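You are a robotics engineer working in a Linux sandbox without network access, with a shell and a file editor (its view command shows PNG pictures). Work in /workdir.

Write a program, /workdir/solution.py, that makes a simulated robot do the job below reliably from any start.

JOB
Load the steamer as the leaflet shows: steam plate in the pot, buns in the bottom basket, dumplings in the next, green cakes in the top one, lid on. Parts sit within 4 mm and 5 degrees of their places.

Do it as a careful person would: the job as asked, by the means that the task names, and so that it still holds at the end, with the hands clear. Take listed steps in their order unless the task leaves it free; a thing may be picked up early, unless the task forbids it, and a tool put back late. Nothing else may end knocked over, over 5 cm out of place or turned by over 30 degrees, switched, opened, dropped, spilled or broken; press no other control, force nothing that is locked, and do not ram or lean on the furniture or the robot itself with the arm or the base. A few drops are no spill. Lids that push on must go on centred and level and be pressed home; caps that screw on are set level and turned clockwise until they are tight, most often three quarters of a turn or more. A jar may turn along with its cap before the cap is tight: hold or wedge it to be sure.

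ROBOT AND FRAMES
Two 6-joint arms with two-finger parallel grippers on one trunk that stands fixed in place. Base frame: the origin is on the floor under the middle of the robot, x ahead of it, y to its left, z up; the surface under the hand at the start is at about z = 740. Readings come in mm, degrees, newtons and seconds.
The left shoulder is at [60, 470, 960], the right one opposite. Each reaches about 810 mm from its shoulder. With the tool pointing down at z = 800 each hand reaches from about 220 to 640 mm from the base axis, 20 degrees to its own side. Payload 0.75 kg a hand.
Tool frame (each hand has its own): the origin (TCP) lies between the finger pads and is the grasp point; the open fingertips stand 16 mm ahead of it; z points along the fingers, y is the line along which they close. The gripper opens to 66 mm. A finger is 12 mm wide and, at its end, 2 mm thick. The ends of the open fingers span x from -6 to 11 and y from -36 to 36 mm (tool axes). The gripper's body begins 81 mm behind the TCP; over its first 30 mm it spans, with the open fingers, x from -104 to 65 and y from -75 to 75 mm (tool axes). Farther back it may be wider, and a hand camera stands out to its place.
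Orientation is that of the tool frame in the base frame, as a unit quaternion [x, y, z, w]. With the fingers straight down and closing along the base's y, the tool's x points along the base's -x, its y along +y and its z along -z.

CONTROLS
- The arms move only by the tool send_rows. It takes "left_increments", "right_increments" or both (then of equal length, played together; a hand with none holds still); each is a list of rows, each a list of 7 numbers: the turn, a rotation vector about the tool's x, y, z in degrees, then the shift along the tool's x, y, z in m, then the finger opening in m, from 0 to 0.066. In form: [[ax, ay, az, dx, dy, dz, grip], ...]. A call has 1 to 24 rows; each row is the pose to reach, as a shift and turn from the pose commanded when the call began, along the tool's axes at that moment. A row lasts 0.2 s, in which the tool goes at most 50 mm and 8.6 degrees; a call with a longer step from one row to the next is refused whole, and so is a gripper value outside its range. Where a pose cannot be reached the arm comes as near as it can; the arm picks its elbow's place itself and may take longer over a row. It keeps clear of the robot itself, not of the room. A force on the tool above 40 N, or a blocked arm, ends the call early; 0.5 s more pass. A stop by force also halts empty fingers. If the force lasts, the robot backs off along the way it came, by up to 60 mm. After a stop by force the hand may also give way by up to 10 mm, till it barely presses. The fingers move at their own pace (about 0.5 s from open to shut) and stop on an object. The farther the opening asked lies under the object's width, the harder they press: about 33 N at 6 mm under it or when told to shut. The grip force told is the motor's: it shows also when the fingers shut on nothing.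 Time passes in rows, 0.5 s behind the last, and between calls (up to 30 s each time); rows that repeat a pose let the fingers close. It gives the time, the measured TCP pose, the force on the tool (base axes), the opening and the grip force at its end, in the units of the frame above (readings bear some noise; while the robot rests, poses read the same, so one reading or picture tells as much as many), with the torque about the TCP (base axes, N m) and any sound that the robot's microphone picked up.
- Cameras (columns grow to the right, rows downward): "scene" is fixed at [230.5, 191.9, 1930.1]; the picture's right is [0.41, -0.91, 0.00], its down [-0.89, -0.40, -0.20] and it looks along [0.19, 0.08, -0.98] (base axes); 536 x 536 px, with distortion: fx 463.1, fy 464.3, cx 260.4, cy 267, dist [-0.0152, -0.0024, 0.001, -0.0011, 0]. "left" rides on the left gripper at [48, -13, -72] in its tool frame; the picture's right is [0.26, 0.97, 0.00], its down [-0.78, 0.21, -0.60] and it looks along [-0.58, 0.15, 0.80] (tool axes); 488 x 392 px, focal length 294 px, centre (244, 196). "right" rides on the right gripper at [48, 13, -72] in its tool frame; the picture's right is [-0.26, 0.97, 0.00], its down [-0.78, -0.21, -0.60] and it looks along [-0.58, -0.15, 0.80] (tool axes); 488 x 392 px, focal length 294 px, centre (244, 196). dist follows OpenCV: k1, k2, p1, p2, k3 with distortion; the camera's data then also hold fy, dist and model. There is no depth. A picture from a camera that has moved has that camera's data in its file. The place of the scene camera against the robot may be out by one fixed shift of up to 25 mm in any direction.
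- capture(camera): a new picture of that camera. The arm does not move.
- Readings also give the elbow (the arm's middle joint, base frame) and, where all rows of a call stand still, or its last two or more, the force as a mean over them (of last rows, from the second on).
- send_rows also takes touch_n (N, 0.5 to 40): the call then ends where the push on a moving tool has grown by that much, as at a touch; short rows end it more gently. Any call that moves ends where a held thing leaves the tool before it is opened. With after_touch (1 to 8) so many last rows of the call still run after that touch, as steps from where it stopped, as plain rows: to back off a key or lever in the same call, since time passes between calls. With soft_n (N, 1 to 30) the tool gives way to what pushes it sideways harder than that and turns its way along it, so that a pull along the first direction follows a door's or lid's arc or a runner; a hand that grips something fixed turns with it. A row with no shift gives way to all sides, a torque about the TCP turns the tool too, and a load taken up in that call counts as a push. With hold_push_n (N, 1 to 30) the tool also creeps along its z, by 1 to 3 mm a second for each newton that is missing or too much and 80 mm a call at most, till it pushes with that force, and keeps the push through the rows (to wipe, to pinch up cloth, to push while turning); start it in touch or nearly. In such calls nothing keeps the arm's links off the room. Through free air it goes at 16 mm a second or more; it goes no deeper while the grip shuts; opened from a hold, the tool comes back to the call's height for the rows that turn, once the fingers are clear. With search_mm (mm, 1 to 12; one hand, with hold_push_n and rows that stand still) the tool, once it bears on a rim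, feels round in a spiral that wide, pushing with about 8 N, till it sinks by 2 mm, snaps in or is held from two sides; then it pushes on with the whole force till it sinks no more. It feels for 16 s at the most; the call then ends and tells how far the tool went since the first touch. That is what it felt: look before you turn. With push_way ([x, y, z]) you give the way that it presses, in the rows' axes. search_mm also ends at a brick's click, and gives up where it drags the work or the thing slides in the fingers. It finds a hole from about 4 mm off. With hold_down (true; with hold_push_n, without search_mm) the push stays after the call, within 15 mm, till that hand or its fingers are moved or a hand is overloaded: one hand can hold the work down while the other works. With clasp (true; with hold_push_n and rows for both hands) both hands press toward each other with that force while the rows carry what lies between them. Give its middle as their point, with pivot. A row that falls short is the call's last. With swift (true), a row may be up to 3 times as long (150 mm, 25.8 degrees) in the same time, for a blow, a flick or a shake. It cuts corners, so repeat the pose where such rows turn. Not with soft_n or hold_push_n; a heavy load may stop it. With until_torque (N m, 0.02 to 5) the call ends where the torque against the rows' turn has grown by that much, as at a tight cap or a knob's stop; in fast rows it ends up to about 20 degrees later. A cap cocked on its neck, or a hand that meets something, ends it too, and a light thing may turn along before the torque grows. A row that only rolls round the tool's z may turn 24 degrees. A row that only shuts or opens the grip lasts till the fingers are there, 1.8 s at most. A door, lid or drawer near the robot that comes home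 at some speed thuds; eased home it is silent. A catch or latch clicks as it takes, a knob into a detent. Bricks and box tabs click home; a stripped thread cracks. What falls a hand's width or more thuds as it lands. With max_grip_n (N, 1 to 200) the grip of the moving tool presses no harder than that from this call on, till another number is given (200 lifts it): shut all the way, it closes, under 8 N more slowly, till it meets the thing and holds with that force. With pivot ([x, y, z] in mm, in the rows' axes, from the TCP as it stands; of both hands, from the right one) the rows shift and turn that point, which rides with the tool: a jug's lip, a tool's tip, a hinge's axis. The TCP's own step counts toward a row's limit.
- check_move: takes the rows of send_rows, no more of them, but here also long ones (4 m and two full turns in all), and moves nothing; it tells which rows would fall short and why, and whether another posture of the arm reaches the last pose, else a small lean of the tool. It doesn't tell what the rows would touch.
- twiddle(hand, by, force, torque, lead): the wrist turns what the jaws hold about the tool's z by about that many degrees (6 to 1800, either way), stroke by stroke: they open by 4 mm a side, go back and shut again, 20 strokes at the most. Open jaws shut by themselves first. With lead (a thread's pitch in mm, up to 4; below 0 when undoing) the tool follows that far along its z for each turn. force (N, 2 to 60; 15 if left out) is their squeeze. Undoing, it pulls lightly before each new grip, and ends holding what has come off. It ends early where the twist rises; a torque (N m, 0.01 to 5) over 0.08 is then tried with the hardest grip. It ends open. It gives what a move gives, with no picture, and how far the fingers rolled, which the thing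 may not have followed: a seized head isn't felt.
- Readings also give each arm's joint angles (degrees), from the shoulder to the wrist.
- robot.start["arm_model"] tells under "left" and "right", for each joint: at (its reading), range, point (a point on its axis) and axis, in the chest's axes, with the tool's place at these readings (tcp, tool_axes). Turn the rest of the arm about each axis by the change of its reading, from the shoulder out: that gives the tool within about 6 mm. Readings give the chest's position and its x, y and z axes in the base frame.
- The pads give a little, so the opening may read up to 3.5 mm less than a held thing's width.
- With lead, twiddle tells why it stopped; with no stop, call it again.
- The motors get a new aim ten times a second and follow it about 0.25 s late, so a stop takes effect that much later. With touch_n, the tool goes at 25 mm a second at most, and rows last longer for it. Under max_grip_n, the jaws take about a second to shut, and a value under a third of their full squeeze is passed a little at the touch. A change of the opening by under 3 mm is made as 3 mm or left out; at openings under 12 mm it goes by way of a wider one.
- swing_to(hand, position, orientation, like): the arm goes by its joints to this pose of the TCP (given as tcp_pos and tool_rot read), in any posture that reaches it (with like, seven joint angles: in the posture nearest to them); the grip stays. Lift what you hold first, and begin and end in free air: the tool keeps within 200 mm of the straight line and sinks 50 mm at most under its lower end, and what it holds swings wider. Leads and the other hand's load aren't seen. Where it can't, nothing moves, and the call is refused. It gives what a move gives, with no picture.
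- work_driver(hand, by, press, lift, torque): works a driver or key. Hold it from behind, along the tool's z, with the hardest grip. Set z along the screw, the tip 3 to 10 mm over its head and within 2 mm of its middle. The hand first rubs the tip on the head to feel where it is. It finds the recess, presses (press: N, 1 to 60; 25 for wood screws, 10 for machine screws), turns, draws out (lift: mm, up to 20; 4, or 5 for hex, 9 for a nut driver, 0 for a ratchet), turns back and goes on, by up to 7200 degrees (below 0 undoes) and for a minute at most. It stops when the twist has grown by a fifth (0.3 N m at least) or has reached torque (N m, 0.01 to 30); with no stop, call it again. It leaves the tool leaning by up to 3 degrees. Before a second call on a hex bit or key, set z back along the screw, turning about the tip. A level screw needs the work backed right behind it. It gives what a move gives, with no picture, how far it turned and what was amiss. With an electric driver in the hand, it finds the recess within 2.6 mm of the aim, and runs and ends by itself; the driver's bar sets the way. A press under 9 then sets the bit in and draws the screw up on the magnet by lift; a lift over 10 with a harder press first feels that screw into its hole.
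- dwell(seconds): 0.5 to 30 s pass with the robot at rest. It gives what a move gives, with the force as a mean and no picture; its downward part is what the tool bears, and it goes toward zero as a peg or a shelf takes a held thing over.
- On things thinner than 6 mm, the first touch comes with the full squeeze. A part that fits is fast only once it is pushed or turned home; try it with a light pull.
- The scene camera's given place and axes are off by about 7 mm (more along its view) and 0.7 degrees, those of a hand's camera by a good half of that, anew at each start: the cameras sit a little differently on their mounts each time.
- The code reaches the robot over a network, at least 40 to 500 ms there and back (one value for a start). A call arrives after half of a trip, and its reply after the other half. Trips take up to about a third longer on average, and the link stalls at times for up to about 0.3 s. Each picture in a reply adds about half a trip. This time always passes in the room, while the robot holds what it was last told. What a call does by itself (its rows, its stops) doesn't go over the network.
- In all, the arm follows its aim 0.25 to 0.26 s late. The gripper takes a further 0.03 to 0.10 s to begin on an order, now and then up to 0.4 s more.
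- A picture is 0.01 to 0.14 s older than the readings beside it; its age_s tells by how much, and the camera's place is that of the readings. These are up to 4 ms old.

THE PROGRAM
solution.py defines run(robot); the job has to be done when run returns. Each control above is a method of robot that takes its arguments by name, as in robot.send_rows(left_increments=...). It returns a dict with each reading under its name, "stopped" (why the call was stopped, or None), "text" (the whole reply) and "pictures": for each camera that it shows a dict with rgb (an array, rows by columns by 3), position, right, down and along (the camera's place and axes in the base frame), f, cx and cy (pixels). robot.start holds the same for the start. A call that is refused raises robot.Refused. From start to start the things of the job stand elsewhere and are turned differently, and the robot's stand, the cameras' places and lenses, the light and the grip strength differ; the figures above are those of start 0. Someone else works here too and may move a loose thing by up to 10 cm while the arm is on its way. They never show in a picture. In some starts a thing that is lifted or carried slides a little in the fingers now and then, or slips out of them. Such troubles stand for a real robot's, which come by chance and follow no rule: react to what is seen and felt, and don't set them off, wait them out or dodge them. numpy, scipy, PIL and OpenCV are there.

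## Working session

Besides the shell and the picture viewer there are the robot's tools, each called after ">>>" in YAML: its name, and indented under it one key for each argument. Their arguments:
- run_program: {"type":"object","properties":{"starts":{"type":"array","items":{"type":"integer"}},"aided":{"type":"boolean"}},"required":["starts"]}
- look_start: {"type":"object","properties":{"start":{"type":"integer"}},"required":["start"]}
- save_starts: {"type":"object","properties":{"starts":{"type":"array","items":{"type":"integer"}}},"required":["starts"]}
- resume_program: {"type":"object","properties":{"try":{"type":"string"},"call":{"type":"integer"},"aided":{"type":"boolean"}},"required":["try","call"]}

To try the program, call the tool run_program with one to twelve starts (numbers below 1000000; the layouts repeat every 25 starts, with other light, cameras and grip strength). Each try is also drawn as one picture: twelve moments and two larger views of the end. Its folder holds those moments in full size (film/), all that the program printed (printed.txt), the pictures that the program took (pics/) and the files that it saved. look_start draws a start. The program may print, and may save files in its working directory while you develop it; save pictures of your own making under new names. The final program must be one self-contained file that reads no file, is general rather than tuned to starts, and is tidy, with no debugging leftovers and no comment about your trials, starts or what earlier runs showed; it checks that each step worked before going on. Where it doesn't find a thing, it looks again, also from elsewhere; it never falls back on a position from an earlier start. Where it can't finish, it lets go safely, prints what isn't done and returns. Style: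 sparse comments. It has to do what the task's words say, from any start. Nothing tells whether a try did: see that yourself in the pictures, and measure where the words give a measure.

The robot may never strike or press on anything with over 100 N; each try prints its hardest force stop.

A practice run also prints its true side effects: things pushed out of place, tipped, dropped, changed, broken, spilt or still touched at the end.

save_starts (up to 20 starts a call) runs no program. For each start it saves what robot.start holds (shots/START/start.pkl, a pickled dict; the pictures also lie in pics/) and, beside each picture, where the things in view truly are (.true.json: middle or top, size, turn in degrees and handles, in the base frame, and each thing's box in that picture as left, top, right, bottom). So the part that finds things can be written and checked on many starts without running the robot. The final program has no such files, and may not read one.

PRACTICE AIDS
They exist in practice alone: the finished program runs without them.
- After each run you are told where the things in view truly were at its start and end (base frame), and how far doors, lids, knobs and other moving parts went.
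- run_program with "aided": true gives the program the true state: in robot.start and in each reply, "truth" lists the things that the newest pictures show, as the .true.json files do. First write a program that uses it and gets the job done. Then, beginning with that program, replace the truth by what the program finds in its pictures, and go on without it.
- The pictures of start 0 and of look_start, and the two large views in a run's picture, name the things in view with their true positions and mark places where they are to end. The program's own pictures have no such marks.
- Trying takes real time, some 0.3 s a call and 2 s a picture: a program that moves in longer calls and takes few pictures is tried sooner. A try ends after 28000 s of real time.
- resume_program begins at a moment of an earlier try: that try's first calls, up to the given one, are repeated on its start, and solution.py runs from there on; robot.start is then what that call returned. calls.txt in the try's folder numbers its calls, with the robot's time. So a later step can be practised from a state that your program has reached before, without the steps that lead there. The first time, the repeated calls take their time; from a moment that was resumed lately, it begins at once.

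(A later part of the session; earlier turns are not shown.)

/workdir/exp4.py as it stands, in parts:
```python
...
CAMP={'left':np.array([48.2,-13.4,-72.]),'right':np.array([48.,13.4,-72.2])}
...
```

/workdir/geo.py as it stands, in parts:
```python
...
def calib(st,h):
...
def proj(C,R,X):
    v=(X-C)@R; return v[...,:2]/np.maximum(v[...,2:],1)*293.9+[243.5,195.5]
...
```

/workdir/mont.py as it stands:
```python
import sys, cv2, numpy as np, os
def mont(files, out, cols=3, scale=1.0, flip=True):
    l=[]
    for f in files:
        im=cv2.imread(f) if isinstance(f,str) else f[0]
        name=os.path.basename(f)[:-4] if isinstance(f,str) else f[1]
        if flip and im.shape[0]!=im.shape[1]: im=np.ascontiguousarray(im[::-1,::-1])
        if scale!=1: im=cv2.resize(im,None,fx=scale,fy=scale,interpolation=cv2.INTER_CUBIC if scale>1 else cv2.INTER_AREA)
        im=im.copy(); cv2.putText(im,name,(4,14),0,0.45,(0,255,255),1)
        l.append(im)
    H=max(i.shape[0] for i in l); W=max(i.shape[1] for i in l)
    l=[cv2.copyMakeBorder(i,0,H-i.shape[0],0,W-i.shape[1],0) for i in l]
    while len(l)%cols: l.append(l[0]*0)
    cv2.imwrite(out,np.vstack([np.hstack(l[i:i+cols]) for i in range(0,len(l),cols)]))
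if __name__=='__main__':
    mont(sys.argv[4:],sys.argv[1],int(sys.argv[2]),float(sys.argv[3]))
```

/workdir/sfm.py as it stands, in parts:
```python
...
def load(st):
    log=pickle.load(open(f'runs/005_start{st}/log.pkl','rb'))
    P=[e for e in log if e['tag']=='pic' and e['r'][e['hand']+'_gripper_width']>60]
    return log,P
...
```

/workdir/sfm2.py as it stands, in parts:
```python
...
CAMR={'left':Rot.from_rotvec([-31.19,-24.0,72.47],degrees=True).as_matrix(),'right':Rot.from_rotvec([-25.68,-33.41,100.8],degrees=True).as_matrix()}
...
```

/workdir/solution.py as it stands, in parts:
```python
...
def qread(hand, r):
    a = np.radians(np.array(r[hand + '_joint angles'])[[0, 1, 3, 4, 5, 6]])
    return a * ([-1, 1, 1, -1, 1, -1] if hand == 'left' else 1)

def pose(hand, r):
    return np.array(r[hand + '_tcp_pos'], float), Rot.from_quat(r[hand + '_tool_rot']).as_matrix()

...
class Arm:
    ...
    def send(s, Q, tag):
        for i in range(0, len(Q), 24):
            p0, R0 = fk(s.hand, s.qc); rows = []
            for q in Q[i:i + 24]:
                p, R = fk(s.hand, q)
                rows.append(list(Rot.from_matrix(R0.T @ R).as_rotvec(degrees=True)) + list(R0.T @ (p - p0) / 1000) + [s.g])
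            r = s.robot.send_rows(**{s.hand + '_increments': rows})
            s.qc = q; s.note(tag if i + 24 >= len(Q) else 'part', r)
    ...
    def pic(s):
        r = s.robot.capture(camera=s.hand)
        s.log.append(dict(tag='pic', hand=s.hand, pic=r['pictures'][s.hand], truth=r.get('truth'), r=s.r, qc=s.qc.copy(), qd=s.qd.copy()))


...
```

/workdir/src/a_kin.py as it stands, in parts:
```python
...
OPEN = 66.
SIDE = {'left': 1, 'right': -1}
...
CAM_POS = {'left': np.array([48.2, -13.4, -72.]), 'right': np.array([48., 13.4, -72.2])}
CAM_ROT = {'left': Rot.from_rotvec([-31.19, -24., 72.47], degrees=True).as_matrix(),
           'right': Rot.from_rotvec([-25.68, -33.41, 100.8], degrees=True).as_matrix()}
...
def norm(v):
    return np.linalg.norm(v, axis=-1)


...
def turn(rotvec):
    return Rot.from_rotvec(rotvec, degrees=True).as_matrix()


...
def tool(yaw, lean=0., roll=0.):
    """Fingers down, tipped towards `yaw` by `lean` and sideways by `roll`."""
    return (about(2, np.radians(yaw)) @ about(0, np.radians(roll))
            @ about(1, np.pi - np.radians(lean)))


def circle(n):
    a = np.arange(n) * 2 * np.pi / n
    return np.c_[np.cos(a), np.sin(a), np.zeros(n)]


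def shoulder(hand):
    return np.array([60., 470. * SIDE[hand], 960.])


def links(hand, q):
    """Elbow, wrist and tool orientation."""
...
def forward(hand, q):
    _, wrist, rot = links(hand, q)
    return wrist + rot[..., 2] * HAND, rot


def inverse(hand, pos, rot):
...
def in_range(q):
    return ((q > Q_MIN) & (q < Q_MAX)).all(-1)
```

```bash
cd /workdir/src && cat > c_arm.py <<'EOF'


# ---------------------------------------------------------------- one arm

class Arm:
    def __init__(self, robot, hand):
        self.robot, self.hand = robot, hand
        self.cal = np.zeros(12)
        self.shift = np.zeros(3)
        self.grey = np.full(3, 115.)
        self.opening = OPEN
        self.aim = None
        self.bias = np.zeros(6)
        self.note(robot.start)

    def note(self, reply):
        q = np.radians(np.array(reply[self.hand + '_joint angles'])[[0, 1, 3, 4, 5, 6]])
        q[[0, 3, 5]] *= -SIDE[self.hand]
        fine = inverse(self.hand, np.array(reply[self.hand + '_tcp_pos']), forward(self.hand, q)[1])
        self.q = fine if np.abs(fine - q).max() < .005 else q
        self.width = reply[self.hand + '_gripper_width']

    def pose(self, q=None):
        """Where the tool really is at these joint readings."""
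        pos, rot = forward(self.hand, (self.q if q is None else q) + np.radians(self.cal[:6]))
        return pos + self.shift, rot

    def joints(self, pos, rot):
        return inverse(self.hand, pos - self.shift, rot) - np.radians(self.cal[:6])

    def mount(self):
        return CAM_POS[self.hand] + self.cal[6:9], turn(self.cal[9:]) @ CAM_ROT[self.hand]

    def camera(self, q):
        (pos, rot), (at, axes) = self.pose(q), self.mount()
        return pos + rot @ at, rot @ axes

    def look(self):
        return View(self, self.robot.capture(camera=self.hand)['pictures'][self.hand])

    def swing(self, q):
        pos, rot = forward(self.hand, q)
        reply = self.robot.swing_to(hand=self.hand, position=pos.tolist(),
                                    orientation=Rot.from_matrix(rot).as_quat().tolist())
        self.note(reply)
        self.aim, self.bias = q, np.zeros(6)

    def play(self, q):
        """Limits between which friction and sag leave the joints off their command."""
        reach = norm((links(self.hand, q)[1] - shoulder(self.hand))[:2])
        return (np.radians([-.15, .25, -.1, -.1, -.15, -.2]) + self.bias,
                np.radians([.15, .5 + .0043 * reach, .8, .1, .25, .2]) + self.bias)

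    def strides(self, path, mm, degrees):
        pos, rot = forward(self.hand, path)
        angle = Rot.from_matrix(np.swapaxes(rot[:-1], 1, 2) @ rot[1:]).magnitude()
        angle = np.degrees(np.maximum(angle, np.abs(np.diff(path, axis=0)).max(1)))
        return np.maximum(norm(np.diff(pos, axis=0)) / mm, angle / degrees) + 1e-6

    def follow(self, path, pace=30.):
        """Runs along joint waypoints, commanding ahead of the joints' play."""
        path = np.vstack([self.q, path])
        along = np.r_[0, np.cumsum(self.strides(path, pace, 3 + pace / 10))]
        n = int(np.ceil(along[-1])) + 2
        speed = np.minimum(1, np.minimum(np.arange(1, n + 1) / 2.5, np.arange(n, 0, -1) / 3.5))
        at = np.cumsum(speed) / speed.sum() * along[-1]
        off, last, aims = self.q - self.aim, self.q, []
        for q in np.transpose([np.interp(at, along, joint) for joint in path.T]):
            low, high = self.play(q)
            want = np.clip(off - 15 * (q - last), np.minimum(low, off), np.maximum(high, off))
            off, last = off + np.clip(want - off, -.02, .02), q
            aims.append(q - off)
        self.send(aims + aims[-1:] * 2)

    def send(self, aims, **options):
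        aims = np.vstack([self.aim, aims])
        parts = np.ceil(self.strides(aims, 46., 8.)).astype(int)
        aims = np.vstack([np.linspace(a, b, n + 1)[1:] for a, b, n in zip(aims, aims[1:], parts)])
        for batch in np.array_split(aims, int(np.ceil(len(aims) / 24))):
            (start, axes), (pos, rot) = forward(self.hand, self.aim), forward(self.hand, batch)
            rows = np.c_[Rot.from_matrix(axes.T @ rot).as_rotvec(degrees=True),
                         (pos - start) @ axes / 1000, np.full(len(batch), self.opening / 1000)]
            reply = self.robot.send_rows(**{self.hand + '_increments': rows.tolist()}, **options)
            self.note(reply)
            self.aim = batch[-1]
EOF
cat > probe1.py <<'EOF'
class View:
    def __init__(s,a,p): pass
SURVEY = [(300, 640, 1010, 25, -12, 18), (440, 690, 1000, -25, -18, -20), (300, 500, 1030, 0, 25, -15),
          (450, 520, 1000, 60, -8, 10), (400, 430, 1030, -45, 25, 10), (220, 340, 1020, -15, -20, -10),
          (400, 300, 990, 35, 5, -25), (300, 230, 1000, -85, 0, -22), (460, 230, 1000, -110, -5, 20),
          (230, 130, 1000, -20, -20, 15), (370, 90, 1000, 15, 20, 0), (290, 50, 980, -75, -5, 22)]
SURVEY_R = [(230, -460, 1000, -10, -20, 10), (400, -470, 1000, 15, 0, -22), (520, -430, 1000, 45, 10, 15), (330, -480, 990, 80, 0, 20),
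            (240, -270, 1010, 15, -20, -15), (430, -270, 1020, -20, 22, 10), (520, -250, 1000, 100, -5, -15), (480, -150, 1010, 20, 25, -10),
            (300, -200, 990, 85, 0, 22), (230, -90, 1000, 15, -20, -15), (370, -70, 1000, -15, 15, 10), (350, -60, 1010, 50, 22, -15)]
PARK={'left':(200,720,1050),'right':(200,-720,1050)}
def run(robot):
    arms={h:Arm(robot,h) for h in ('left','right')}
    for h,a in arms.items():
        a.swing(inverse(h,np.array([300,400*SIDE[h],1080.]),tool(0)))
    for h,S in (('left',SURVEY),('right',SURVEY_R)):
        a=arms[h]
        for s in S:
            q=a.joints(np.array(s[:3],float),tool(*s[3:]))
            a.follow(np.linspace(a.q,q,12)); a.look()
        a.follow(np.linspace(a.q,a.joints(np.array([250,550*SIDE[h],1050.]),tool(0)),12))
EOF
cat > z_dev.py <<'EOF'


# dev logging
import pickle as _pk, time as _time, traceback as _tb
class _Spy:
    def __init__(s, robot):
        s._r = robot; s.start = robot.start; s.Refused = robot.Refused; s.log = [('start', {}, s._strip(robot.start))]
    def _strip(s, r):
        r = dict(r)
        if r.get('pictures'): r['pictures'] = {k: {a: b for a, b in v.items() if a != 'rgb'} for k, v in r['pictures'].items()}
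        return r
    def __getattr__(s, name):
        def call(**k):
            try: r = getattr(s._r, name)(**k)
            except s.Refused as e:
                s.log.append((name, k, {'refused': str(e)})); raise
            s.log.append((name, k, s._strip(r))); return r
        return call
_run = run
def run(robot):
    global SPY
    SPY = spy = _Spy(robot); t = _time.time(); c = _time.process_time()
    try: _run(spy)
    except Exception: print(_tb.format_exc()[-1500:])
    finally:
        _pk.dump(spy.log, open('log.pkl', 'wb'))
        if '_NOTES' in globals(): open('notes.txt', 'w').write('\n'.join(_NOTES))
        print('calls', len(spy.log), 'real', round(_time.time() - t), 'cpu', round(_time.process_time() - c))
EOF
cat a_kin.py c_arm.py probe1.py z_dev.py > ../solution.py; cd ..; python3 - <<'EOF'
from solution import *
for h,S in (('left',SURVEY),('right',SURVEY_R)):
  for s in S:
    R=tool(*s[3:]); q=inverse(h,np.array(s[:3],float),R); print(s,np.degrees(q).round(),in_range(q))
EOF
```

```text
(300, 640, 1010, 25, -12, 18) [ 24.  -4. 107.  17.  90.  -5.] True
(440, 690, 1000, -25, -18, -20) [ 29.  37.  50.   4. 119.  58.] True
(300, 500, 1030, 0, 25, -15) [ 26. -35. 132. -25.  68.  29.] True
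(450, 520, 1000, 60, -8, 10) [  7.  16.  81.  -0.  96. -53.] True
(400, 430, 1030, -45, 25, 10) [ -1. -18. 119. -13.  55.  52.] True
(220, 340, 1020, -15, -20, -10) [-26. -17. 119. -13.  97.  -9.] True
(400, 300, 990, 35, 5, -25) [-22.  -9. 117. -12.  48. -52.] True
(300, 230, 1000, -85, 0, -22) [-37.   8.  95. -14.  94.  49.] True
(460, 230, 1000, -110, -5, 20) [-35.  10.  91.  11.  61.  70.] True
(230, 130, 1000, -20, -20, 15) [-62.  22.  75.  -3. 108. -45.] True
(370, 90, 1000, 15, 20, 0) [-58.  22.  73.  19.  79. -76.] True
(290, 50, 980, -75, -5, 22) [-70.  26.  71.  22.  87.   2.] True
(230, -460, 1000, -10, -20, 10) [ -8. -22. 126.  10.  95.  -1.] True
(400, -470, 1000, 15, 0, -22) [ 13.  -4. 109. -23.  75.   4.] True
(520, -430, 1000, 45, 10, 15) [ -2.  23.  71.  17.  90. -47.] True
(330, -480, 990, 80, 0, 20) [ -4.  -2. 108.   2.  94. -84.] True
(240, -270, 1010, 15, -20, -15) [ 49.   0. 103.  -1. 102.  36.] True
(430, -270, 1020, -20, 22, 10) [ 34.  -1. 102. -14.  59.  61.] True
(520, -250, 1000, 100, -5, -15) [ 29.  22.  73. -10.  73. -68.] True
(480, -150, 1010, 20, 25, -10) [ 44.  21.  75. -20.  66.  27.] True
(300, -200, 990, 85, 0, 22) [ 40.  11.  91.  15.  93. -46.] True
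(230, -90, 1000, 15, -20, -15) [ 63.  29.  63.   6. 112.  52.] True
(370, -70, 1000, -15, 15, 10) [ 57.  20.  76. -12.  70.  76.] True
(350, -60, 1010, 50, 22, -15) [ 62.  16.  83. -20.  64.  15.] True
```

>>> run_program:
  starts: [1,3,6,10,13,14,15,17,18,20,23,24]
  aided: true

```text
start 1: the program ran to its end; ended at 114 s after 56 calls; force stops 0; side effects: none; picture: runs/009_start1/film.png
truly, at the start (base frame, mm): steamer pot middle [515.0, 200.0, 788.0], turned -30.0 degrees; steam plate middle [567.0, -215.0, 751.0], turned 94.0 degrees; bamboo steamer basket middle [553.0, 427.0, 766.0], turned -89.0 degrees; frozen white bun middle [233.0, 223.0, 761.0], turned -155.0 degrees; frozen white bun middle [362.0, 221.0, 764.0], turned -53.0 degrees; frozen white bun middle [261.0, 121.0, 764.0], turned 85.0 degrees; frozen white bun middle [362.0, 142.0, 764.0], turned 21.0 degrees; bamboo steamer basket middle [412.0, 643.0, 766.0], turned -86.0 degrees; frozen yellow dumpling middle [456.0, -273.0, 756.0], turned 10.0 degrees; frozen yellow dumpling middle [362.0, 71.0, 764.0], turned -53.0 degrees; frozen yellow dumpling middle [230.0, 49.0, 756.0], turned 113.0 degrees; frozen yellow dumpling middle [287.0, 1.0, 764.0], turned -175.0 degrees; frozen yellow dumpling middle [299.0, -136.0, 764.0], turned 118.0 degrees; bamboo steamer basket middle [325.0, 395.0, 766.0], turned -40.0 degrees; frozen green rice cake middle [362.0, -71.0, 758.0], turned -90.0 degrees; frozen green rice cake middle [237.0, -134.0, 755.0], turned -13.0 degrees
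truly, at the end (base frame, mm): steamer pot middle [515.0, 200.0, 788.0], turned -30.0 degrees; steam plate middle [567.0, -215.0, 751.0], turned 94.0 degrees; bamboo steamer basket middle [553.0, 427.0, 766.0], turned -89.0 degrees; frozen white bun middle [233.0, 223.0, 761.0], turned -155.0 degrees; frozen white bun middle [362.0, 221.0, 764.0], turned -53.0 degrees; frozen white bun middle [261.0, 121.0, 764.0], turned 85.0 degrees; frozen white bun middle [362.0, 142.0, 764.0], turned 21.0 degrees; bamboo steamer basket middle [412.0, 643.0, 766.0], turned -86.0 degrees; frozen yellow dumpling middle [456.0, -273.0, 756.0], turned 10.0 degrees; frozen yellow dumpling middle [362.0, 71.0, 764.0], turned -53.0 degrees; frozen yellow dumpling middle [230.0, 49.0, 756.0], turned 113.0 degrees; frozen yellow dumpling middle [287.0, 1.0, 764.0], turned -175.0 degrees; frozen yellow dumpling middle [299.0, -136.0, 764.0], turned 118.0 degrees; bamboo steamer basket middle [325.0, 395.0, 766.0], turned -40.0 degrees; frozen green rice cake middle [362.0, -71.0, 758.0], turned -90.0 degrees; frozen green rice cake middle [237.0, -134.0, 755.0], turned -13.0 degrees
calls 57 real 128 cpu 0

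start 3: the program ran to its end; ended at 115 s after 56 calls; force stops 0; side effects: none; picture: runs/009_start3/film.png
truly, at the start (base frame, mm): steamer pot middle [615.0, 150.0, 788.0], turned -30.0 degrees; steam plate middle [608.0, -253.0, 751.0], turned 174.0 degrees; bamboo steamer basket middle [656.0, 379.0, 766.0], turned 174.0 degrees; frozen white bun middle [366.0, 165.0, 764.0], turned -89.0 degrees; frozen white bun middle [444.0, 166.0, 764.0], turned -52.0 degrees; frozen white bun middle [367.0, 86.0, 764.0], turned -15.0 degrees; frozen white bun middle [445.0, 87.0, 764.0], turned 22.0 degrees; bamboo steamer basket middle [467.0, 607.0, 766.0], turned 2.0 degrees; frozen yellow dumpling middle [369.0, 15.0, 764.0], turned -89.0 degrees; frozen yellow dumpling middle [447.0, 16.0, 764.0], turned -52.0 degrees; frozen yellow dumpling middle [382.0, -42.0, 764.0], turned -75.0 degrees; frozen yellow dumpling middle [447.0, -87.0, 764.0], turned -4.0 degrees; frozen yellow dumpling middle [363.0, -284.0, 764.0], turned 4.0 degrees; bamboo steamer basket middle [425.0, 345.0, 766.0], turned -40.0 degrees; frozen green rice cake middle [427.0, -392.0, 750.0], turned 50.0 degrees; frozen green rice cake middle [464.0, -247.0, 758.0], turned 27.0 degrees
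truly, at the end (base frame, mm): steamer pot middle [615.0, 150.0, 788.0], turned -30.0 degrees; steam plate middle [608.0, -253.0, 751.0], turned 174.0 degrees; bamboo steamer basket middle [656.0, 379.0, 766.0], turned 174.0 degrees; frozen white bun middle [366.0, 165.0, 764.0], turned -89.0 degrees; frozen white bun middle [444.0, 166.0, 764.0], turned -52.0 degrees; frozen white bun middle [367.0, 86.0, 764.0], turned -15.0 degrees; frozen white bun middle [445.0, 87.0, 764.0], turned 22.0 degrees; bamboo steamer basket middle [467.0, 607.0, 766.0], turned 2.0 degrees; frozen yellow dumpling middle [369.0, 15.0, 764.0], turned -89.0 degrees; frozen yellow dumpling middle [447.0, 16.0, 764.0], turned -52.0 degrees; frozen yellow dumpling middle [382.0, -42.0, 764.0], turned -75.0 degrees; frozen yellow dumpling middle [447.0, -87.0, 764.0], turned -4.0 degrees; frozen yellow dumpling middle [363.0, -284.0, 764.0], turned 4.0 degrees; bamboo steamer basket middle [425.0, 345.0, 766.0], turned -40.0 degrees; frozen green rice cake middle [427.0, -392.0, 750.0], turned 50.0 degrees; frozen green rice cake middle [464.0, -247.0, 758.0], turned 27.0 degrees
calls 57 real 131 cpu 0

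start 6: the program ran to its end; ended at 127 s after 56 calls; force stops 0; side effects: none; picture: runs/009_start6/film.png
truly, at the start (base frame, mm): steamer pot middle [565.0, 150.0, 788.0], turned -30.0 degrees; steam plate middle [660.0, -238.0, 751.0], turned -164.0 degrees; bamboo steamer basket middle [570.0, 355.0, 766.0], turned -90.0 degrees; frozen white bun middle [328.0, 171.0, 764.0], turned -89.0 degrees; frozen white bun middle [406.0, 172.0, 764.0], turned -52.0 degrees; frozen white bun middle [281.0, 58.0, 761.0], turned 94.0 degrees; frozen white bun middle [407.0, 93.0, 764.0], turned 22.0 degrees; bamboo steamer basket middle [553.0, 541.0, 766.0], turned -48.0 degrees; frozen yellow dumpling middle [339.0, -177.0, 764.0], turned -53.0 degrees; frozen yellow dumpling middle [409.0, 22.0, 764.0], turned -52.0 degrees; frozen yellow dumpling middle [354.0, -49.0, 764.0], turned -92.0 degrees; frozen yellow dumpling middle [280.0, -244.0, 756.0], turned -83.0 degrees; frozen yellow dumpling middle [341.0, -341.0, 756.0], turned -76.0 degrees; bamboo steamer basket middle [375.0, 345.0, 766.0], turned -40.0 degrees; frozen green rice cake middle [411.0, -120.0, 758.0], turned -89.0 degrees; frozen green rice cake middle [282.0, -35.0, 755.0], turned 14.0 degrees
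truly, at the end (base frame, mm): steamer pot middle [565.0, 150.0, 788.0], turned -30.0 degrees; steam plate middle [660.0, -238.0, 751.0], turned -164.0 degrees; bamboo steamer basket middle [570.0, 355.0, 766.0], turned -90.0 degrees; frozen white bun middle [328.0, 171.0, 764.0], turned -89.0 degrees; frozen white bun middle [406.0, 172.0, 764.0], turned -52.0 degrees; frozen white bun middle [281.0, 58.0, 761.0], turned 94.0 degrees; frozen white bun middle [407.0, 93.0, 764.0], turned 22.0 degrees; bamboo steamer basket middle [553.0, 541.0, 766.0], turned -48.0 degrees; frozen yellow dumpling middle [339.0, -177.0, 764.0], turned -53.0 degrees; frozen yellow dumpling middle [409.0, 22.0, 764.0], turned -52.0 degrees; frozen yellow dumpling middle [354.0, -49.0, 764.0], turned -92.0 degrees; frozen yellow dumpling middle [280.0, -244.0, 756.0], turned -83.0 degrees; frozen yellow dumpling middle [341.0, -341.0, 756.0], turned -76.0 degrees; bamboo steamer basket middle [375.0, 345.0, 766.0], turned -40.0 degrees; frozen green rice cake middle [411.0, -120.0, 758.0], turned -89.0 degrees; frozen green rice cake middle [282.0, -35.0, 755.0], turned 14.0 degrees
calls 57 real 140 cpu 0

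start 10: the program ran to its end; ended at 119 s after 56 calls; force stops 0; side effects: none; picture: runs/009_start10/film.png
truly, at the start (base frame, mm): steamer pot middle [615.0, 150.0, 788.0], turned -30.0 degrees; steam plate middle [664.0, -364.0, 751.0], turned -10.0 degrees; bamboo steamer basket middle [652.0, 376.0, 766.0], turned -99.0 degrees; frozen white bun middle [392.0, 29.0, 764.0], turned -170.0 degrees; frozen white bun middle [457.0, 188.0, 764.0], turned -54.0 degrees; frozen white bun middle [344.0, 103.0, 764.0], turned 161.0 degrees; frozen white bun middle [456.0, 109.0, 764.0], turned 20.0 degrees; bamboo steamer basket middle [557.0, 608.0, 766.0], turned 122.0 degrees; frozen yellow dumpling middle [444.0, -81.0, 764.0], turned 71.0 degrees; frozen yellow dumpling middle [351.0, -36.0, 764.0], turned 14.0 degrees; frozen yellow dumpling middle [485.0, -25.0, 764.0], turned -8.0 degrees; frozen yellow dumpling middle [367.0, -359.0, 756.0], turned 67.0 degrees; frozen yellow dumpling middle [374.0, -102.0, 764.0], turned 57.0 degrees; bamboo steamer basket middle [416.0, 382.0, 766.0], turned -3.0 degrees; frozen green rice cake middle [484.0, -224.0, 758.0], turned 111.0 degrees; frozen green rice cake middle [578.0, -221.0, 750.0], turned -113.0 degrees
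truly, at the end (base frame, mm): steamer pot middle [615.0, 150.0, 788.0], turned -30.0 degrees; steam plate middle [664.0, -364.0, 751.0], turned -10.0 degrees; bamboo steamer basket middle [652.0, 376.0, 766.0], turned -99.0 degrees; frozen white bun middle [392.0, 29.0, 764.0], turned -170.0 degrees; frozen white bun middle [457.0, 188.0, 764.0], turned -54.0 degrees; frozen white bun middle [344.0, 103.0, 764.0], turned 161.0 degrees; frozen white bun middle [456.0, 109.0, 764.0], turned 20.0 degrees; bamboo steamer basket middle [557.0, 608.0, 766.0], turned 122.0 degrees; frozen yellow dumpling middle [444.0, -81.0, 764.0], turned 71.0 degrees; frozen yellow dumpling middle [351.0, -36.0, 764.0], turned 14.0 degrees; frozen yellow dumpling middle [485.0, -25.0, 764.0], turned -8.0 degrees; frozen yellow dumpling middle [367.0, -359.0, 756.0], turned 67.0 degrees; frozen yellow dumpling middle [374.0, -102.0, 764.0], turned 57.0 degrees; bamboo steamer basket middle [416.0, 382.0, 766.0], turned -3.0 degrees; frozen green rice cake middle [484.0, -224.0, 758.0], turned 111.0 degrees; frozen green rice cake middle [578.0, -221.0, 750.0], turned -113.0 degrees
calls 57 real 135 cpu 0

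start 13: the program ran to its end; ended at 136 s after 56 calls; force stops 0; side effects: none; picture: runs/009_start13/film.png
truly, at the start (base frame, mm): steamer pot middle [627.0, 270.0, 788.0], turned 177.0 degrees; steam plate middle [668.0, -128.0, 751.0], turned 177.0 degrees; bamboo steamer basket middle [641.0, 496.0, 766.0], turned 91.0 degrees; frozen white bun middle [378.0, 277.0, 764.0], turned -90.0 degrees; frozen white bun middle [456.0, 278.0, 764.0], turned -53.0 degrees; frozen white bun middle [378.0, 198.0, 764.0], turned -16.0 degrees; frozen white bun middle [456.0, 199.0, 764.0], turned 21.0 degrees; bamboo steamer basket middle [480.0, 713.0, 766.0], turned -79.0 degrees; frozen yellow dumpling middle [379.0, 127.0, 764.0], turned -90.0 degrees; frozen yellow dumpling middle [457.0, 128.0, 764.0], turned -53.0 degrees; frozen yellow dumpling middle [330.0, 68.0, 761.0], turned 103.0 degrees; frozen yellow dumpling middle [457.0, 57.0, 764.0], turned 21.0 degrees; frozen yellow dumpling middle [557.0, -303.0, 756.0], turned -127.0 degrees; bamboo steamer basket middle [426.0, 486.0, 766.0], turned 8.0 degrees; frozen green rice cake middle [480.0, -8.0, 758.0], turned 102.0 degrees; frozen green rice cake middle [372.0, -10.0, 758.0], turned -31.0 degrees
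truly, at the end (base frame, mm): steamer pot middle [627.0, 270.0, 788.0], turned 177.0 degrees; steam plate middle [668.0, -128.0, 751.0], turned 177.0 degrees; bamboo steamer basket middle [641.0, 496.0, 766.0], turned 91.0 degrees; frozen white bun middle [378.0, 277.0, 764.0], turned -90.0 degrees; frozen white bun middle [456.0, 278.0, 764.0], turned -53.0 degrees; frozen white bun middle [378.0, 198.0, 764.0], turned -16.0 degrees; frozen white bun middle [456.0, 199.0, 764.0], turned 21.0 degrees; bamboo steamer basket middle [480.0, 713.0, 766.0], turned -79.0 degrees; frozen yellow dumpling middle [379.0, 127.0, 764.0], turned -90.0 degrees; frozen yellow dumpling middle [457.0, 128.0, 764.0], turned -53.0 degrees; frozen yellow dumpling middle [330.0, 68.0, 761.0], turned 103.0 degrees; frozen yellow dumpling middle [457.0, 57.0, 764.0], turned 21.0 degrees; frozen yellow dumpling middle [557.0, -303.0, 756.0], turned -127.0 degrees; bamboo steamer basket middle [426.0, 486.0, 766.0], turned 8.0 degrees; frozen green rice cake middle [480.0, -8.0, 758.0], turned 102.0 degrees; frozen green rice cake middle [372.0, -10.0, 758.0], turned -31.0 degrees
calls 57 real 151 cpu 0

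start 14: the program ran to its end; ended at 115 s after 56 calls; force stops 0; side effects: none; picture: runs/009_start14/film.png
truly, at the start (base frame, mm): steamer pot middle [515.0, 200.0, 788.0], turned -30.0 degrees; steam plate middle [729.0, -216.0, 751.0], turned 70.0 degrees; bamboo steamer basket middle [524.0, 422.0, 766.0], turned -93.0 degrees; frozen white bun middle [358.0, 15.0, 764.0], turned 82.0 degrees; frozen white bun middle [362.0, 221.0, 764.0], turned -53.0 degrees; frozen white bun middle [284.0, 142.0, 764.0], turned -16.0 degrees; frozen white bun middle [362.0, 142.0, 764.0], turned 21.0 degrees; bamboo steamer basket middle [450.0, 636.0, 766.0], turned -8.0 degrees; frozen yellow dumpling middle [230.0, -8.0, 760.0], turned -105.0 degrees; frozen yellow dumpling middle [394.0, -127.0, 764.0], turned 72.0 degrees; frozen yellow dumpling middle [467.0, -357.0, 756.0], turned 91.0 degrees; frozen yellow dumpling middle [560.0, -203.0, 756.0], turned -150.0 degrees; frozen yellow dumpling middle [276.0, 52.0, 764.0], turned 83.0 degrees; bamboo steamer basket middle [325.0, 395.0, 766.0], turned -40.0 degrees; frozen green rice cake middle [527.0, -290.0, 750.0], turned -54.0 degrees; frozen green rice cake middle [284.0, -142.0, 758.0], turned -53.0 degrees
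truly, at the end (base frame, mm): steamer pot middle [515.0, 200.0, 788.0], turned -30.0 degrees; steam plate middle [729.0, -216.0, 751.0], turned 70.0 degrees; bamboo steamer basket middle [524.0, 422.0, 766.0], turned -93.0 degrees; frozen white bun middle [358.0, 15.0, 764.0], turned 82.0 degrees; frozen white bun middle [362.0, 221.0, 764.0], turned -53.0 degrees; frozen white bun middle [284.0, 142.0, 764.0], turned -16.0 degrees; frozen white bun middle [362.0, 142.0, 764.0], turned 21.0 degrees; bamboo steamer basket middle [450.0, 636.0, 766.0], turned -8.0 degrees; frozen yellow dumpling middle [230.0, -8.0, 760.0], turned -105.0 degrees; frozen yellow dumpling middle [394.0, -127.0, 764.0], turned 72.0 degrees; frozen yellow dumpling middle [467.0, -357.0, 756.0], turned 91.0 degrees; frozen yellow dumpling middle [560.0, -203.0, 756.0], turned -150.0 degrees; frozen yellow dumpling middle [276.0, 52.0, 764.0], turned 83.0 degrees; bamboo steamer basket middle [325.0, 395.0, 766.0], turned -40.0 degrees; frozen green rice cake middle [527.0, -290.0, 750.0], turned -54.0 degrees; frozen green rice cake middle [284.0, -142.0, 758.0], turned -53.0 degrees
calls 57 real 132 cpu 0

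start 15: the program ran to its end; ended at 123 s after 55 calls; force stops 0; side effects: none; picture: runs/009_start15/film.png
truly, at the start (base frame, mm): steamer pot middle [565.0, 300.0, 788.0], turned -30.0 degrees; steam plate middle [643.0, -177.0, 751.0], turned -118.0 degrees; bamboo steamer basket middle [666.0, 529.0, 766.0], turned -92.0 degrees; frozen white bun middle [308.0, 329.0, 764.0], turned -45.0 degrees; frozen white bun middle [412.0, 321.0, 764.0], turned -53.0 degrees; frozen white bun middle [334.0, 242.0, 764.0], turned -16.0 degrees; frozen white bun middle [412.0, 242.0, 764.0], turned 21.0 degrees; bamboo steamer basket middle [404.0, 731.0, 766.0], turned -82.0 degrees; frozen yellow dumpling middle [324.0, 104.0, 764.0], turned 177.0 degrees; frozen yellow dumpling middle [314.0, -8.0, 764.0], turned -141.0 degrees; frozen yellow dumpling middle [364.0, -81.0, 764.0], turned -88.0 degrees; frozen yellow dumpling middle [521.0, -39.0, 756.0], turned -95.0 degrees; frozen yellow dumpling middle [443.0, -29.0, 764.0], turned -119.0 degrees; bamboo steamer basket middle [425.0, 491.0, 766.0], turned -13.0 degrees; frozen green rice cake middle [507.0, -104.0, 750.0], turned 113.0 degrees; frozen green rice cake middle [298.0, -208.0, 750.0], turned -162.0 degrees
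truly, at the end (base frame, mm): steamer pot middle [565.0, 300.0, 788.0], turned -30.0 degrees; steam plate middle [643.0, -177.0, 751.0], turned -118.0 degrees; bamboo steamer basket middle [666.0, 529.0, 766.0], turned -92.0 degrees; frozen white bun middle [308.0, 329.0, 764.0], turned -45.0 degrees; frozen white bun middle [412.0, 321.0, 764.0], turned -53.0 degrees; frozen white bun middle [334.0, 242.0, 764.0], turned -16.0 degrees; frozen white bun middle [412.0, 242.0, 764.0], turned 21.0 degrees; bamboo steamer basket middle [404.0, 731.0, 766.0], turned -82.0 degrees; frozen yellow dumpling middle [324.0, 104.0, 764.0], turned 177.0 degrees; frozen yellow dumpling middle [314.0, -8.0, 764.0], turned -141.0 degrees; frozen yellow dumpling middle [364.0, -81.0, 764.0], turned -88.0 degrees; frozen yellow dumpling middle [521.0, -39.0, 756.0], turned -95.0 degrees; frozen yellow dumpling middle [443.0, -29.0, 764.0], turned -119.0 degrees; bamboo steamer basket middle [425.0, 491.0, 766.0], turned -13.0 degrees; frozen green rice cake middle [507.0, -104.0, 750.0], turned 113.0 degrees; frozen green rice cake middle [465.0, -251.0, 750.0], turned 81.0 degrees
calls 56 real 133 cpu 0

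start 17: the program ran to its end; ended at 125 s after 56 calls; force stops 0; side effects: none; picture: runs/009_start17/film.png
truly, at the start (base frame, mm): steamer pot middle [565.0, 100.0, 788.0], turned -29.0 degrees; steam plate middle [624.0, -277.0, 751.0], turned -96.0 degrees; bamboo steamer basket middle [589.0, 316.0, 766.0], turned -98.0 degrees; frozen white bun middle [334.0, 121.0, 764.0], turned -90.0 degrees; frozen white bun middle [412.0, 121.0, 764.0], turned -53.0 degrees; frozen white bun middle [334.0, 42.0, 764.0], turned -16.0 degrees; frozen white bun middle [412.0, 42.0, 764.0], turned 21.0 degrees; bamboo steamer basket middle [556.0, 558.0, 766.0], turned -22.0 degrees; frozen yellow dumpling middle [305.0, -34.0, 764.0], turned -124.0 degrees; frozen yellow dumpling middle [412.0, -29.0, 764.0], turned -53.0 degrees; frozen yellow dumpling middle [334.0, -100.0, 764.0], turned -16.0 degrees; frozen yellow dumpling middle [442.0, -101.0, 764.0], turned -91.0 degrees; bamboo steamer basket middle [375.0, 295.0, 766.0], turned -40.0 degrees; frozen green rice cake middle [391.0, -209.0, 758.0], turned -180.0 degrees; frozen green rice cake middle [301.0, -351.0, 758.0], turned 102.0 degrees; frozen green rice cake middle [326.0, -202.0, 758.0], turned -168.0 degrees
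truly, at the end (base frame, mm): steamer pot middle [565.0, 100.0, 788.0], turned -29.0 degrees; steam plate middle [624.0, -277.0, 751.0], turned -96.0 degrees; bamboo steamer basket middle [589.0, 316.0, 766.0], turned -98.0 degrees; frozen white bun middle [334.0, 121.0, 764.0], turned -90.0 degrees; frozen white bun middle [412.0, 121.0, 764.0], turned -53.0 degrees; frozen white bun middle [334.0, 42.0, 764.0], turned -16.0 degrees; frozen white bun middle [412.0, 42.0, 764.0], turned 21.0 degrees; bamboo steamer basket middle [556.0, 558.0, 766.0], turned -22.0 degrees; frozen yellow dumpling middle [305.0, -34.0, 764.0], turned -124.0 degrees; frozen yellow dumpling middle [412.0, -29.0, 764.0], turned -53.0 degrees; frozen yellow dumpling middle [334.0, -100.0, 764.0], turned -16.0 degrees; frozen yellow dumpling middle [479.0, -402.0, 756.0], turned -70.0 degrees; frozen yellow dumpling middle [442.0, -101.0, 764.0], turned -91.0 degrees; bamboo steamer basket middle [375.0, 295.0, 766.0], turned -40.0 degrees; frozen green rice cake middle [391.0, -209.0, 758.0], turned -180.0 degrees; frozen green rice cake middle [301.0, -351.0, 758.0], turned 102.0 degrees
calls 57 real 142 cpu 0

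start 18: the program ran to its end; ended at 113 s after 56 calls; force stops 0; side effects: none; picture: runs/009_start18/film.png
truly, at the start (base frame, mm): steamer pot middle [565.0, 150.0, 788.0], turned -30.0 degrees; steam plate middle [719.0, -253.0, 751.0], turned -109.0 degrees; bamboo steamer basket middle [590.0, 374.0, 766.0], turned -85.0 degrees; frozen white bun middle [334.0, 171.0, 764.0], turned -90.0 degrees; frozen white bun middle [412.0, 171.0, 764.0], turned -53.0 degrees; frozen white bun middle [290.0, 91.0, 762.0], turned -113.0 degrees; frozen white bun middle [384.0, 39.0, 764.0], turned 91.0 degrees; bamboo steamer basket middle [510.0, 589.0, 766.0], turned 161.0 degrees; frozen yellow dumpling middle [271.0, -35.0, 756.0], turned 102.0 degrees; frozen yellow dumpling middle [282.0, -198.0, 760.0], turned 28.0 degrees; frozen yellow dumpling middle [353.0, -254.0, 764.0], turned 125.0 degrees; frozen yellow dumpling middle [417.0, -65.0, 764.0], turned -177.0 degrees; frozen yellow dumpling middle [301.0, -135.0, 764.0], turned -64.0 degrees; bamboo steamer basket middle [375.0, 345.0, 766.0], turned -40.0 degrees; frozen green rice cake middle [438.0, -125.0, 758.0], turned 57.0 degrees; frozen green rice cake middle [286.0, -272.0, 755.0], turned -134.0 degrees
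truly, at the end (base frame, mm): steamer pot middle [565.0, 150.0, 788.0], turned -30.0 degrees; steam plate middle [719.0, -253.0, 751.0], turned -109.0 degrees; bamboo steamer basket middle [590.0, 374.0, 766.0], turned -85.0 degrees; frozen white bun middle [334.0, 171.0, 764.0], turned -90.0 degrees; frozen white bun middle [412.0, 171.0, 764.0], turned -53.0 degrees; frozen white bun middle [290.0, 91.0, 762.0], turned -113.0 degrees; frozen white bun middle [384.0, 39.0, 764.0], turned 91.0 degrees; bamboo steamer basket middle [510.0, 589.0, 766.0], turned 161.0 degrees; frozen yellow dumpling middle [271.0, -35.0, 756.0], turned 102.0 degrees; frozen yellow dumpling middle [282.0, -198.0, 760.0], turned 28.0 degrees; frozen yellow dumpling middle [353.0, -254.0, 764.0], turned 125.0 degrees; frozen yellow dumpling middle [417.0, -65.0, 764.0], turned -177.0 degrees; frozen yellow dumpling middle [301.0, -135.0, 764.0], turned -64.0 degrees; bamboo steamer basket middle [375.0, 345.0, 766.0], turned -40.0 degrees; frozen green rice cake middle [438.0, -125.0, 758.0], turned 57.0 degrees; frozen green rice cake middle [286.0, -272.0, 755.0], turned -134.0 degrees
calls 57 real 130 cpu 0

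start 20: the program ran to its end; ended at 126 s after 56 calls; force stops 0; side effects: none; picture: runs/009_start20/film.png
truly, at the start (base frame, mm): steamer pot middle [515.0, 150.0, 788.0], turned -30.0 degrees; steam plate middle [574.0, -311.0, 751.0], turned 150.0 degrees; bamboo steamer basket middle [570.0, 392.0, 766.0], turned -78.0 degrees; frozen white bun middle [284.0, 171.0, 764.0], turned -90.0 degrees; frozen white bun middle [362.0, 171.0, 764.0], turned -53.0 degrees; frozen white bun middle [249.0, 100.0, 764.0], turned -7.0 degrees; frozen white bun middle [362.0, 92.0, 764.0], turned 21.0 degrees; bamboo steamer basket middle [463.0, 636.0, 766.0], turned 114.0 degrees; frozen yellow dumpling middle [284.0, 21.0, 764.0], turned -90.0 degrees; frozen yellow dumpling middle [362.0, 21.0, 764.0], turned -53.0 degrees; frozen yellow dumpling middle [438.0, -325.0, 756.0], turned 90.0 degrees; frozen yellow dumpling middle [362.0, -50.0, 764.0], turned 21.0 degrees; frozen yellow dumpling middle [236.0, -40.0, 761.0], turned 157.0 degrees; bamboo steamer basket middle [334.0, 351.0, 766.0], turned -39.0 degrees; frozen green rice cake middle [417.0, -239.0, 753.0], turned -93.0 degrees; frozen green rice cake middle [436.0, -430.0, 750.0], turned -175.0 degrees
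truly, at the end (base frame, mm): steamer pot middle [515.0, 150.0, 788.0], turned -30.0 degrees; steam plate middle [574.0, -311.0, 751.0], turned 150.0 degrees; bamboo steamer basket middle [570.0, 392.0, 766.0], turned -78.0 degrees; frozen white bun middle [284.0, 171.0, 764.0], turned -90.0 degrees; frozen white bun middle [362.0, 171.0, 764.0], turned -53.0 degrees; frozen white bun middle [249.0, 100.0, 764.0], turned -7.0 degrees; frozen white bun middle [362.0, 92.0, 764.0], turned 21.0 degrees; bamboo steamer basket middle [463.0, 636.0, 766.0], turned 114.0 degrees; frozen yellow dumpling middle [284.0, 21.0, 764.0], turned -90.0 degrees; frozen yellow dumpling middle [362.0, 21.0, 764.0], turned -53.0 degrees; frozen yellow dumpling middle [438.0, -325.0, 756.0], turned 90.0 degrees; frozen yellow dumpling middle [362.0, -50.0, 764.0], turned 21.0 degrees; frozen yellow dumpling middle [236.0, -40.0, 761.0], turned 157.0 degrees; bamboo steamer basket middle [334.0, 351.0, 766.0], turned -39.0 degrees; frozen green rice cake middle [417.0, -239.0, 753.0], turned -93.0 degrees; frozen green rice cake middle [436.0, -430.0, 750.0], turned -175.0 degrees
calls 57 real 140 cpu 0

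start 23: the program ran to its end; ended at 132 s after 56 calls; force stops 0; side effects: none; picture: runs/009_start23/film.png
truly, at the start (base frame, mm): steamer pot middle [615.0, 249.0, 788.0], turned -26.0 degrees; steam plate middle [584.0, -143.0, 751.0], turned -88.0 degrees; bamboo steamer basket middle [641.0, 494.0, 766.0], turned -93.0 degrees; frozen white bun middle [384.0, 271.0, 764.0], turned -90.0 degrees; frozen white bun middle [462.0, 271.0, 764.0], turned -53.0 degrees; frozen white bun middle [384.0, 192.0, 764.0], turned -16.0 degrees; frozen white bun middle [462.0, 192.0, 764.0], turned 21.0 degrees; bamboo steamer basket middle [640.0, 727.0, 766.0], turned 175.0 degrees; frozen yellow dumpling middle [384.0, 121.0, 764.0], turned -90.0 degrees; frozen yellow dumpling middle [453.0, 100.0, 764.0], turned 88.0 degrees; frozen yellow dumpling middle [384.0, 50.0, 764.0], turned -16.0 degrees; frozen yellow dumpling middle [487.0, 19.0, 764.0], turned 99.0 degrees; frozen yellow dumpling middle [384.0, -21.0, 764.0], turned 58.0 degrees; bamboo steamer basket middle [425.0, 445.0, 766.0], turned -40.0 degrees; frozen green rice cake middle [416.0, -258.0, 750.0], turned 94.0 degrees; frozen green rice cake middle [474.0, -56.0, 758.0], turned 174.0 degrees
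truly, at the end (base frame, mm): steamer pot middle [615.0, 249.0, 788.0], turned -26.0 degrees; steam plate middle [584.0, -143.0, 751.0], turned -88.0 degrees; bamboo steamer basket middle [641.0, 494.0, 766.0], turned -93.0 degrees; frozen white bun middle [384.0, 271.0, 764.0], turned -90.0 degrees; frozen white bun middle [462.0, 271.0, 764.0], turned -53.0 degrees; frozen white bun middle [384.0, 192.0, 764.0], turned -16.0 degrees; frozen white bun middle [462.0, 192.0, 764.0], turned 21.0 degrees; bamboo steamer basket middle [640.0, 727.0, 766.0], turned 175.0 degrees; frozen yellow dumpling middle [384.0, 121.0, 764.0], turned -90.0 degrees; frozen yellow dumpling middle [453.0, 100.0, 764.0], turned 88.0 degrees; frozen yellow dumpling middle [384.0, 50.0, 764.0], turned -16.0 degrees; frozen yellow dumpling middle [487.0, 19.0, 764.0], turned 99.0 degrees; frozen yellow dumpling middle [384.0, -21.0, 764.0], turned 58.0 degrees; bamboo steamer basket middle [425.0, 445.0, 766.0], turned -40.0 degrees; frozen green rice cake middle [416.0, -258.0, 750.0], turned 94.0 degrees; frozen green rice cake middle [474.0, -56.0, 758.0], turned 174.0 degrees
calls 57 real 139 cpu 0

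start 24: the program ran to its end; ended at 122 s after 56 calls; force stops 0; side effects: none; picture: runs/009_start24/film.png
truly, at the start (base frame, mm): steamer pot middle [565.0, 200.0, 788.0], turned -30.0 degrees; steam plate middle [652.0, -216.0, 751.0], turned -42.0 degrees; bamboo steamer basket middle [570.0, 405.0, 766.0], turned -90.0 degrees; frozen white bun middle [334.0, 221.0, 764.0], turned -90.0 degrees; frozen white bun middle [412.0, 221.0, 764.0], turned -53.0 degrees; frozen white bun middle [288.0, 133.0, 762.0], turned 25.0 degrees; frozen white bun middle [412.0, 142.0, 764.0], turned 21.0 degrees; bamboo steamer basket middle [557.0, 685.0, 766.0], turned 68.0 degrees; frozen yellow dumpling middle [286.0, 57.0, 761.0], turned -72.0 degrees; frozen yellow dumpling middle [466.0, 24.0, 762.0], turned 90.0 degrees; frozen yellow dumpling middle [359.0, 4.0, 764.0], turned 179.0 degrees; frozen yellow dumpling middle [405.0, -50.0, 764.0], turned 14.0 degrees; frozen yellow dumpling middle [334.0, -71.0, 764.0], turned 58.0 degrees; bamboo steamer basket middle [375.0, 395.0, 766.0], turned -40.0 degrees; frozen green rice cake middle [505.0, -227.0, 750.0], turned -146.0 degrees; frozen green rice cake middle [361.0, -348.0, 750.0], turned 12.0 degrees
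truly, at the end (base frame, mm): steamer pot middle [565.0, 200.0, 788.0], turned -30.0 degrees; steam plate middle [652.0, -216.0, 751.0], turned -42.0 degrees; bamboo steamer basket middle [570.0, 405.0, 766.0], turned -90.0 degrees; frozen white bun middle [334.0, 221.0, 764.0], turned -90.0 degrees; frozen white bun middle [412.0, 221.0, 764.0], turned -53.0 degrees; frozen white bun middle [288.0, 133.0, 762.0], turned 25.0 degrees; frozen white bun middle [412.0, 142.0, 764.0], turned 21.0 degrees; bamboo steamer basket middle [557.0, 685.0, 766.0], turned 68.0 degrees; frozen yellow dumpling middle [286.0, 57.0, 761.0], turned -72.0 degrees; frozen yellow dumpling middle [466.0, 24.0, 762.0], turned 90.0 degrees; frozen yellow dumpling middle [359.0, 4.0, 764.0], turned 179.0 degrees; frozen yellow dumpling middle [405.0, -50.0, 764.0], turned 14.0 degrees; frozen yellow dumpling middle [334.0, -71.0, 764.0], turned 58.0 degrees; bamboo steamer basket middle [375.0, 395.0, 766.0], turned -40.0 degrees; frozen green rice cake middle [505.0, -227.0, 750.0], turned -146.0 degrees; frozen green rice cake middle [361.0, -348.0, 750.0], turned 12.0 degrees
calls 57 real 131 cpu 0
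```

```bash
cd /workdir; ls -la --time-style=full-iso runs/009_start1/ runs/009_start24/ | head -30; python3 mont.py tmp/a.png 6 0.5 $(ls runs/009_start10/pics/*_left.png | tail -12) $(ls runs/009_start10/pics/*_right.png | tail -12)
```

```text
runs/009_start1/:
total 1236
drwxr-xr-x  4 agent agent   4096 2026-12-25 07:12:38.612391248 +0000 .
drwxr-xr-x 24 agent agent   4096 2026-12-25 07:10:20.180397464 +0000 ..
-rw-r--r--  1 agent agent   1062 1970-01-01 00:00:00.000000000 +0000 calls.txt
drwxr-xr-x  2 agent agent   4096 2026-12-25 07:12:38.596391248 +0000 film
-rw-r--r--  1 agent agent 977767 1970-01-01 00:00:00.000000000 +0000 film.png
-rw-r--r--  1 agent agent 247437 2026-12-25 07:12:28.049311312 +0000 log.pkl
drwxr-xr-x  2 agent agent   4096 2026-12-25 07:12:23.974868344 +0000 pics
-rw-r--r--  1 agent agent     24 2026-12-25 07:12:28.049311312 +0000 printed.txt
-rw-r--r--  1 agent agent   9972 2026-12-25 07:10:18.009632521 +0000 solution.py

runs/009_start24/:
total 1168
drwxr-xr-x  4 agent agent   4096 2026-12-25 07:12:40.552391160 +0000 .
drwxr-xr-x 24 agent agent   4096 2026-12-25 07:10:20.180397464 +0000 ..
-rw-r--r--  1 agent agent   1066 1970-01-01 00:00:00.000000000 +0000 calls.txt
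drwxr-xr-x  2 agent agent   4096 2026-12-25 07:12:40.540391161 +0000 film
-rw-r--r--  1 agent agent 906492 1970-01-01 00:00:00.000000000 +0000 film.png
-rw-r--r--  1 agent agent 247488 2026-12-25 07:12:30.947631566 +0000 log.pkl
drwxr-xr-x  2 agent agent   4096 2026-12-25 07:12:27.980594630 +0000 pics
-rw-r--r--  1 agent agent     24 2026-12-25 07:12:30.947631566 +0000 printed.txt
-rw-r--r--  1 agent agent   9972 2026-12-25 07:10:19.000932368 +0000 solution.py
```

View /workdir/tmp/a.png

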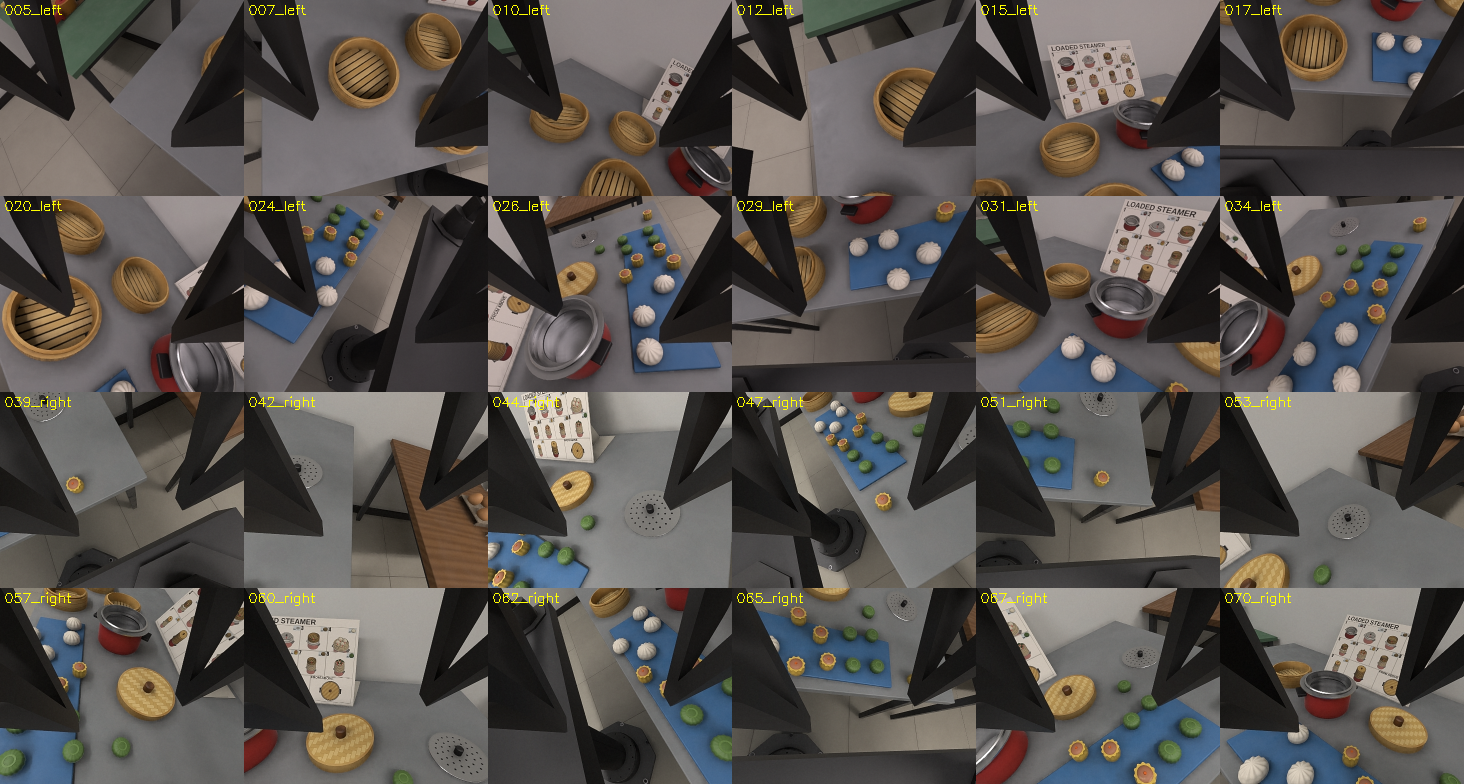

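```bash
cd /workdir; cat > t9.py <<'EOF'
from geo import *
ims=[]
for st,h in ((0,'left'),(0,'right')):
    d=calib(st,h); x=d['x']
    g=np.percentile([im.max(2) for im in d['im']],80,axis=0).astype(np.uint8)
    im=cv2.cvtColor(cv2.resize(np.clip(g*2.,0,255).astype(np.uint8),None,fx=1.5,fy=1.5,interpolation=cv2.INTER_CUBIC),cv2.COLOR_GRAY2BGR)
    C=CAMP[h]+x[6:9]; R=Rot.from_rotvec(x[9:12],degrees=True).as_matrix()@CAMR[h]
    for sg in (1,-1):
        for s,w,t in ((0,6,2),(10,9,5),(20,12,8.5),(30,16,13),(40,20,17),(50,24.5,21),(60,29,24.5),(70,31,26)):
            for X,col in (([2.5-w,33*sg,16-s],(0,0,255)),([2.5+w,33*sg,16-s],(0,255,0)),([2.5+w,(33+t)*sg,16-s],(255,255,0)),([2.5,(33+t)*sg,16-s],(255,0,255))):
                p=(proj(C,R,np.array(X))+.5)*1.5-.5; cv2.circle(im,tuple((p*16).astype(int)),32,col,-1,cv2.LINE_AA,4)
    ims.append((im,h))
from mont import mont
mont(ims,'tmp/a.png',2,1,True)
EOF
python3 t9.py
```

```text
(no output)
```

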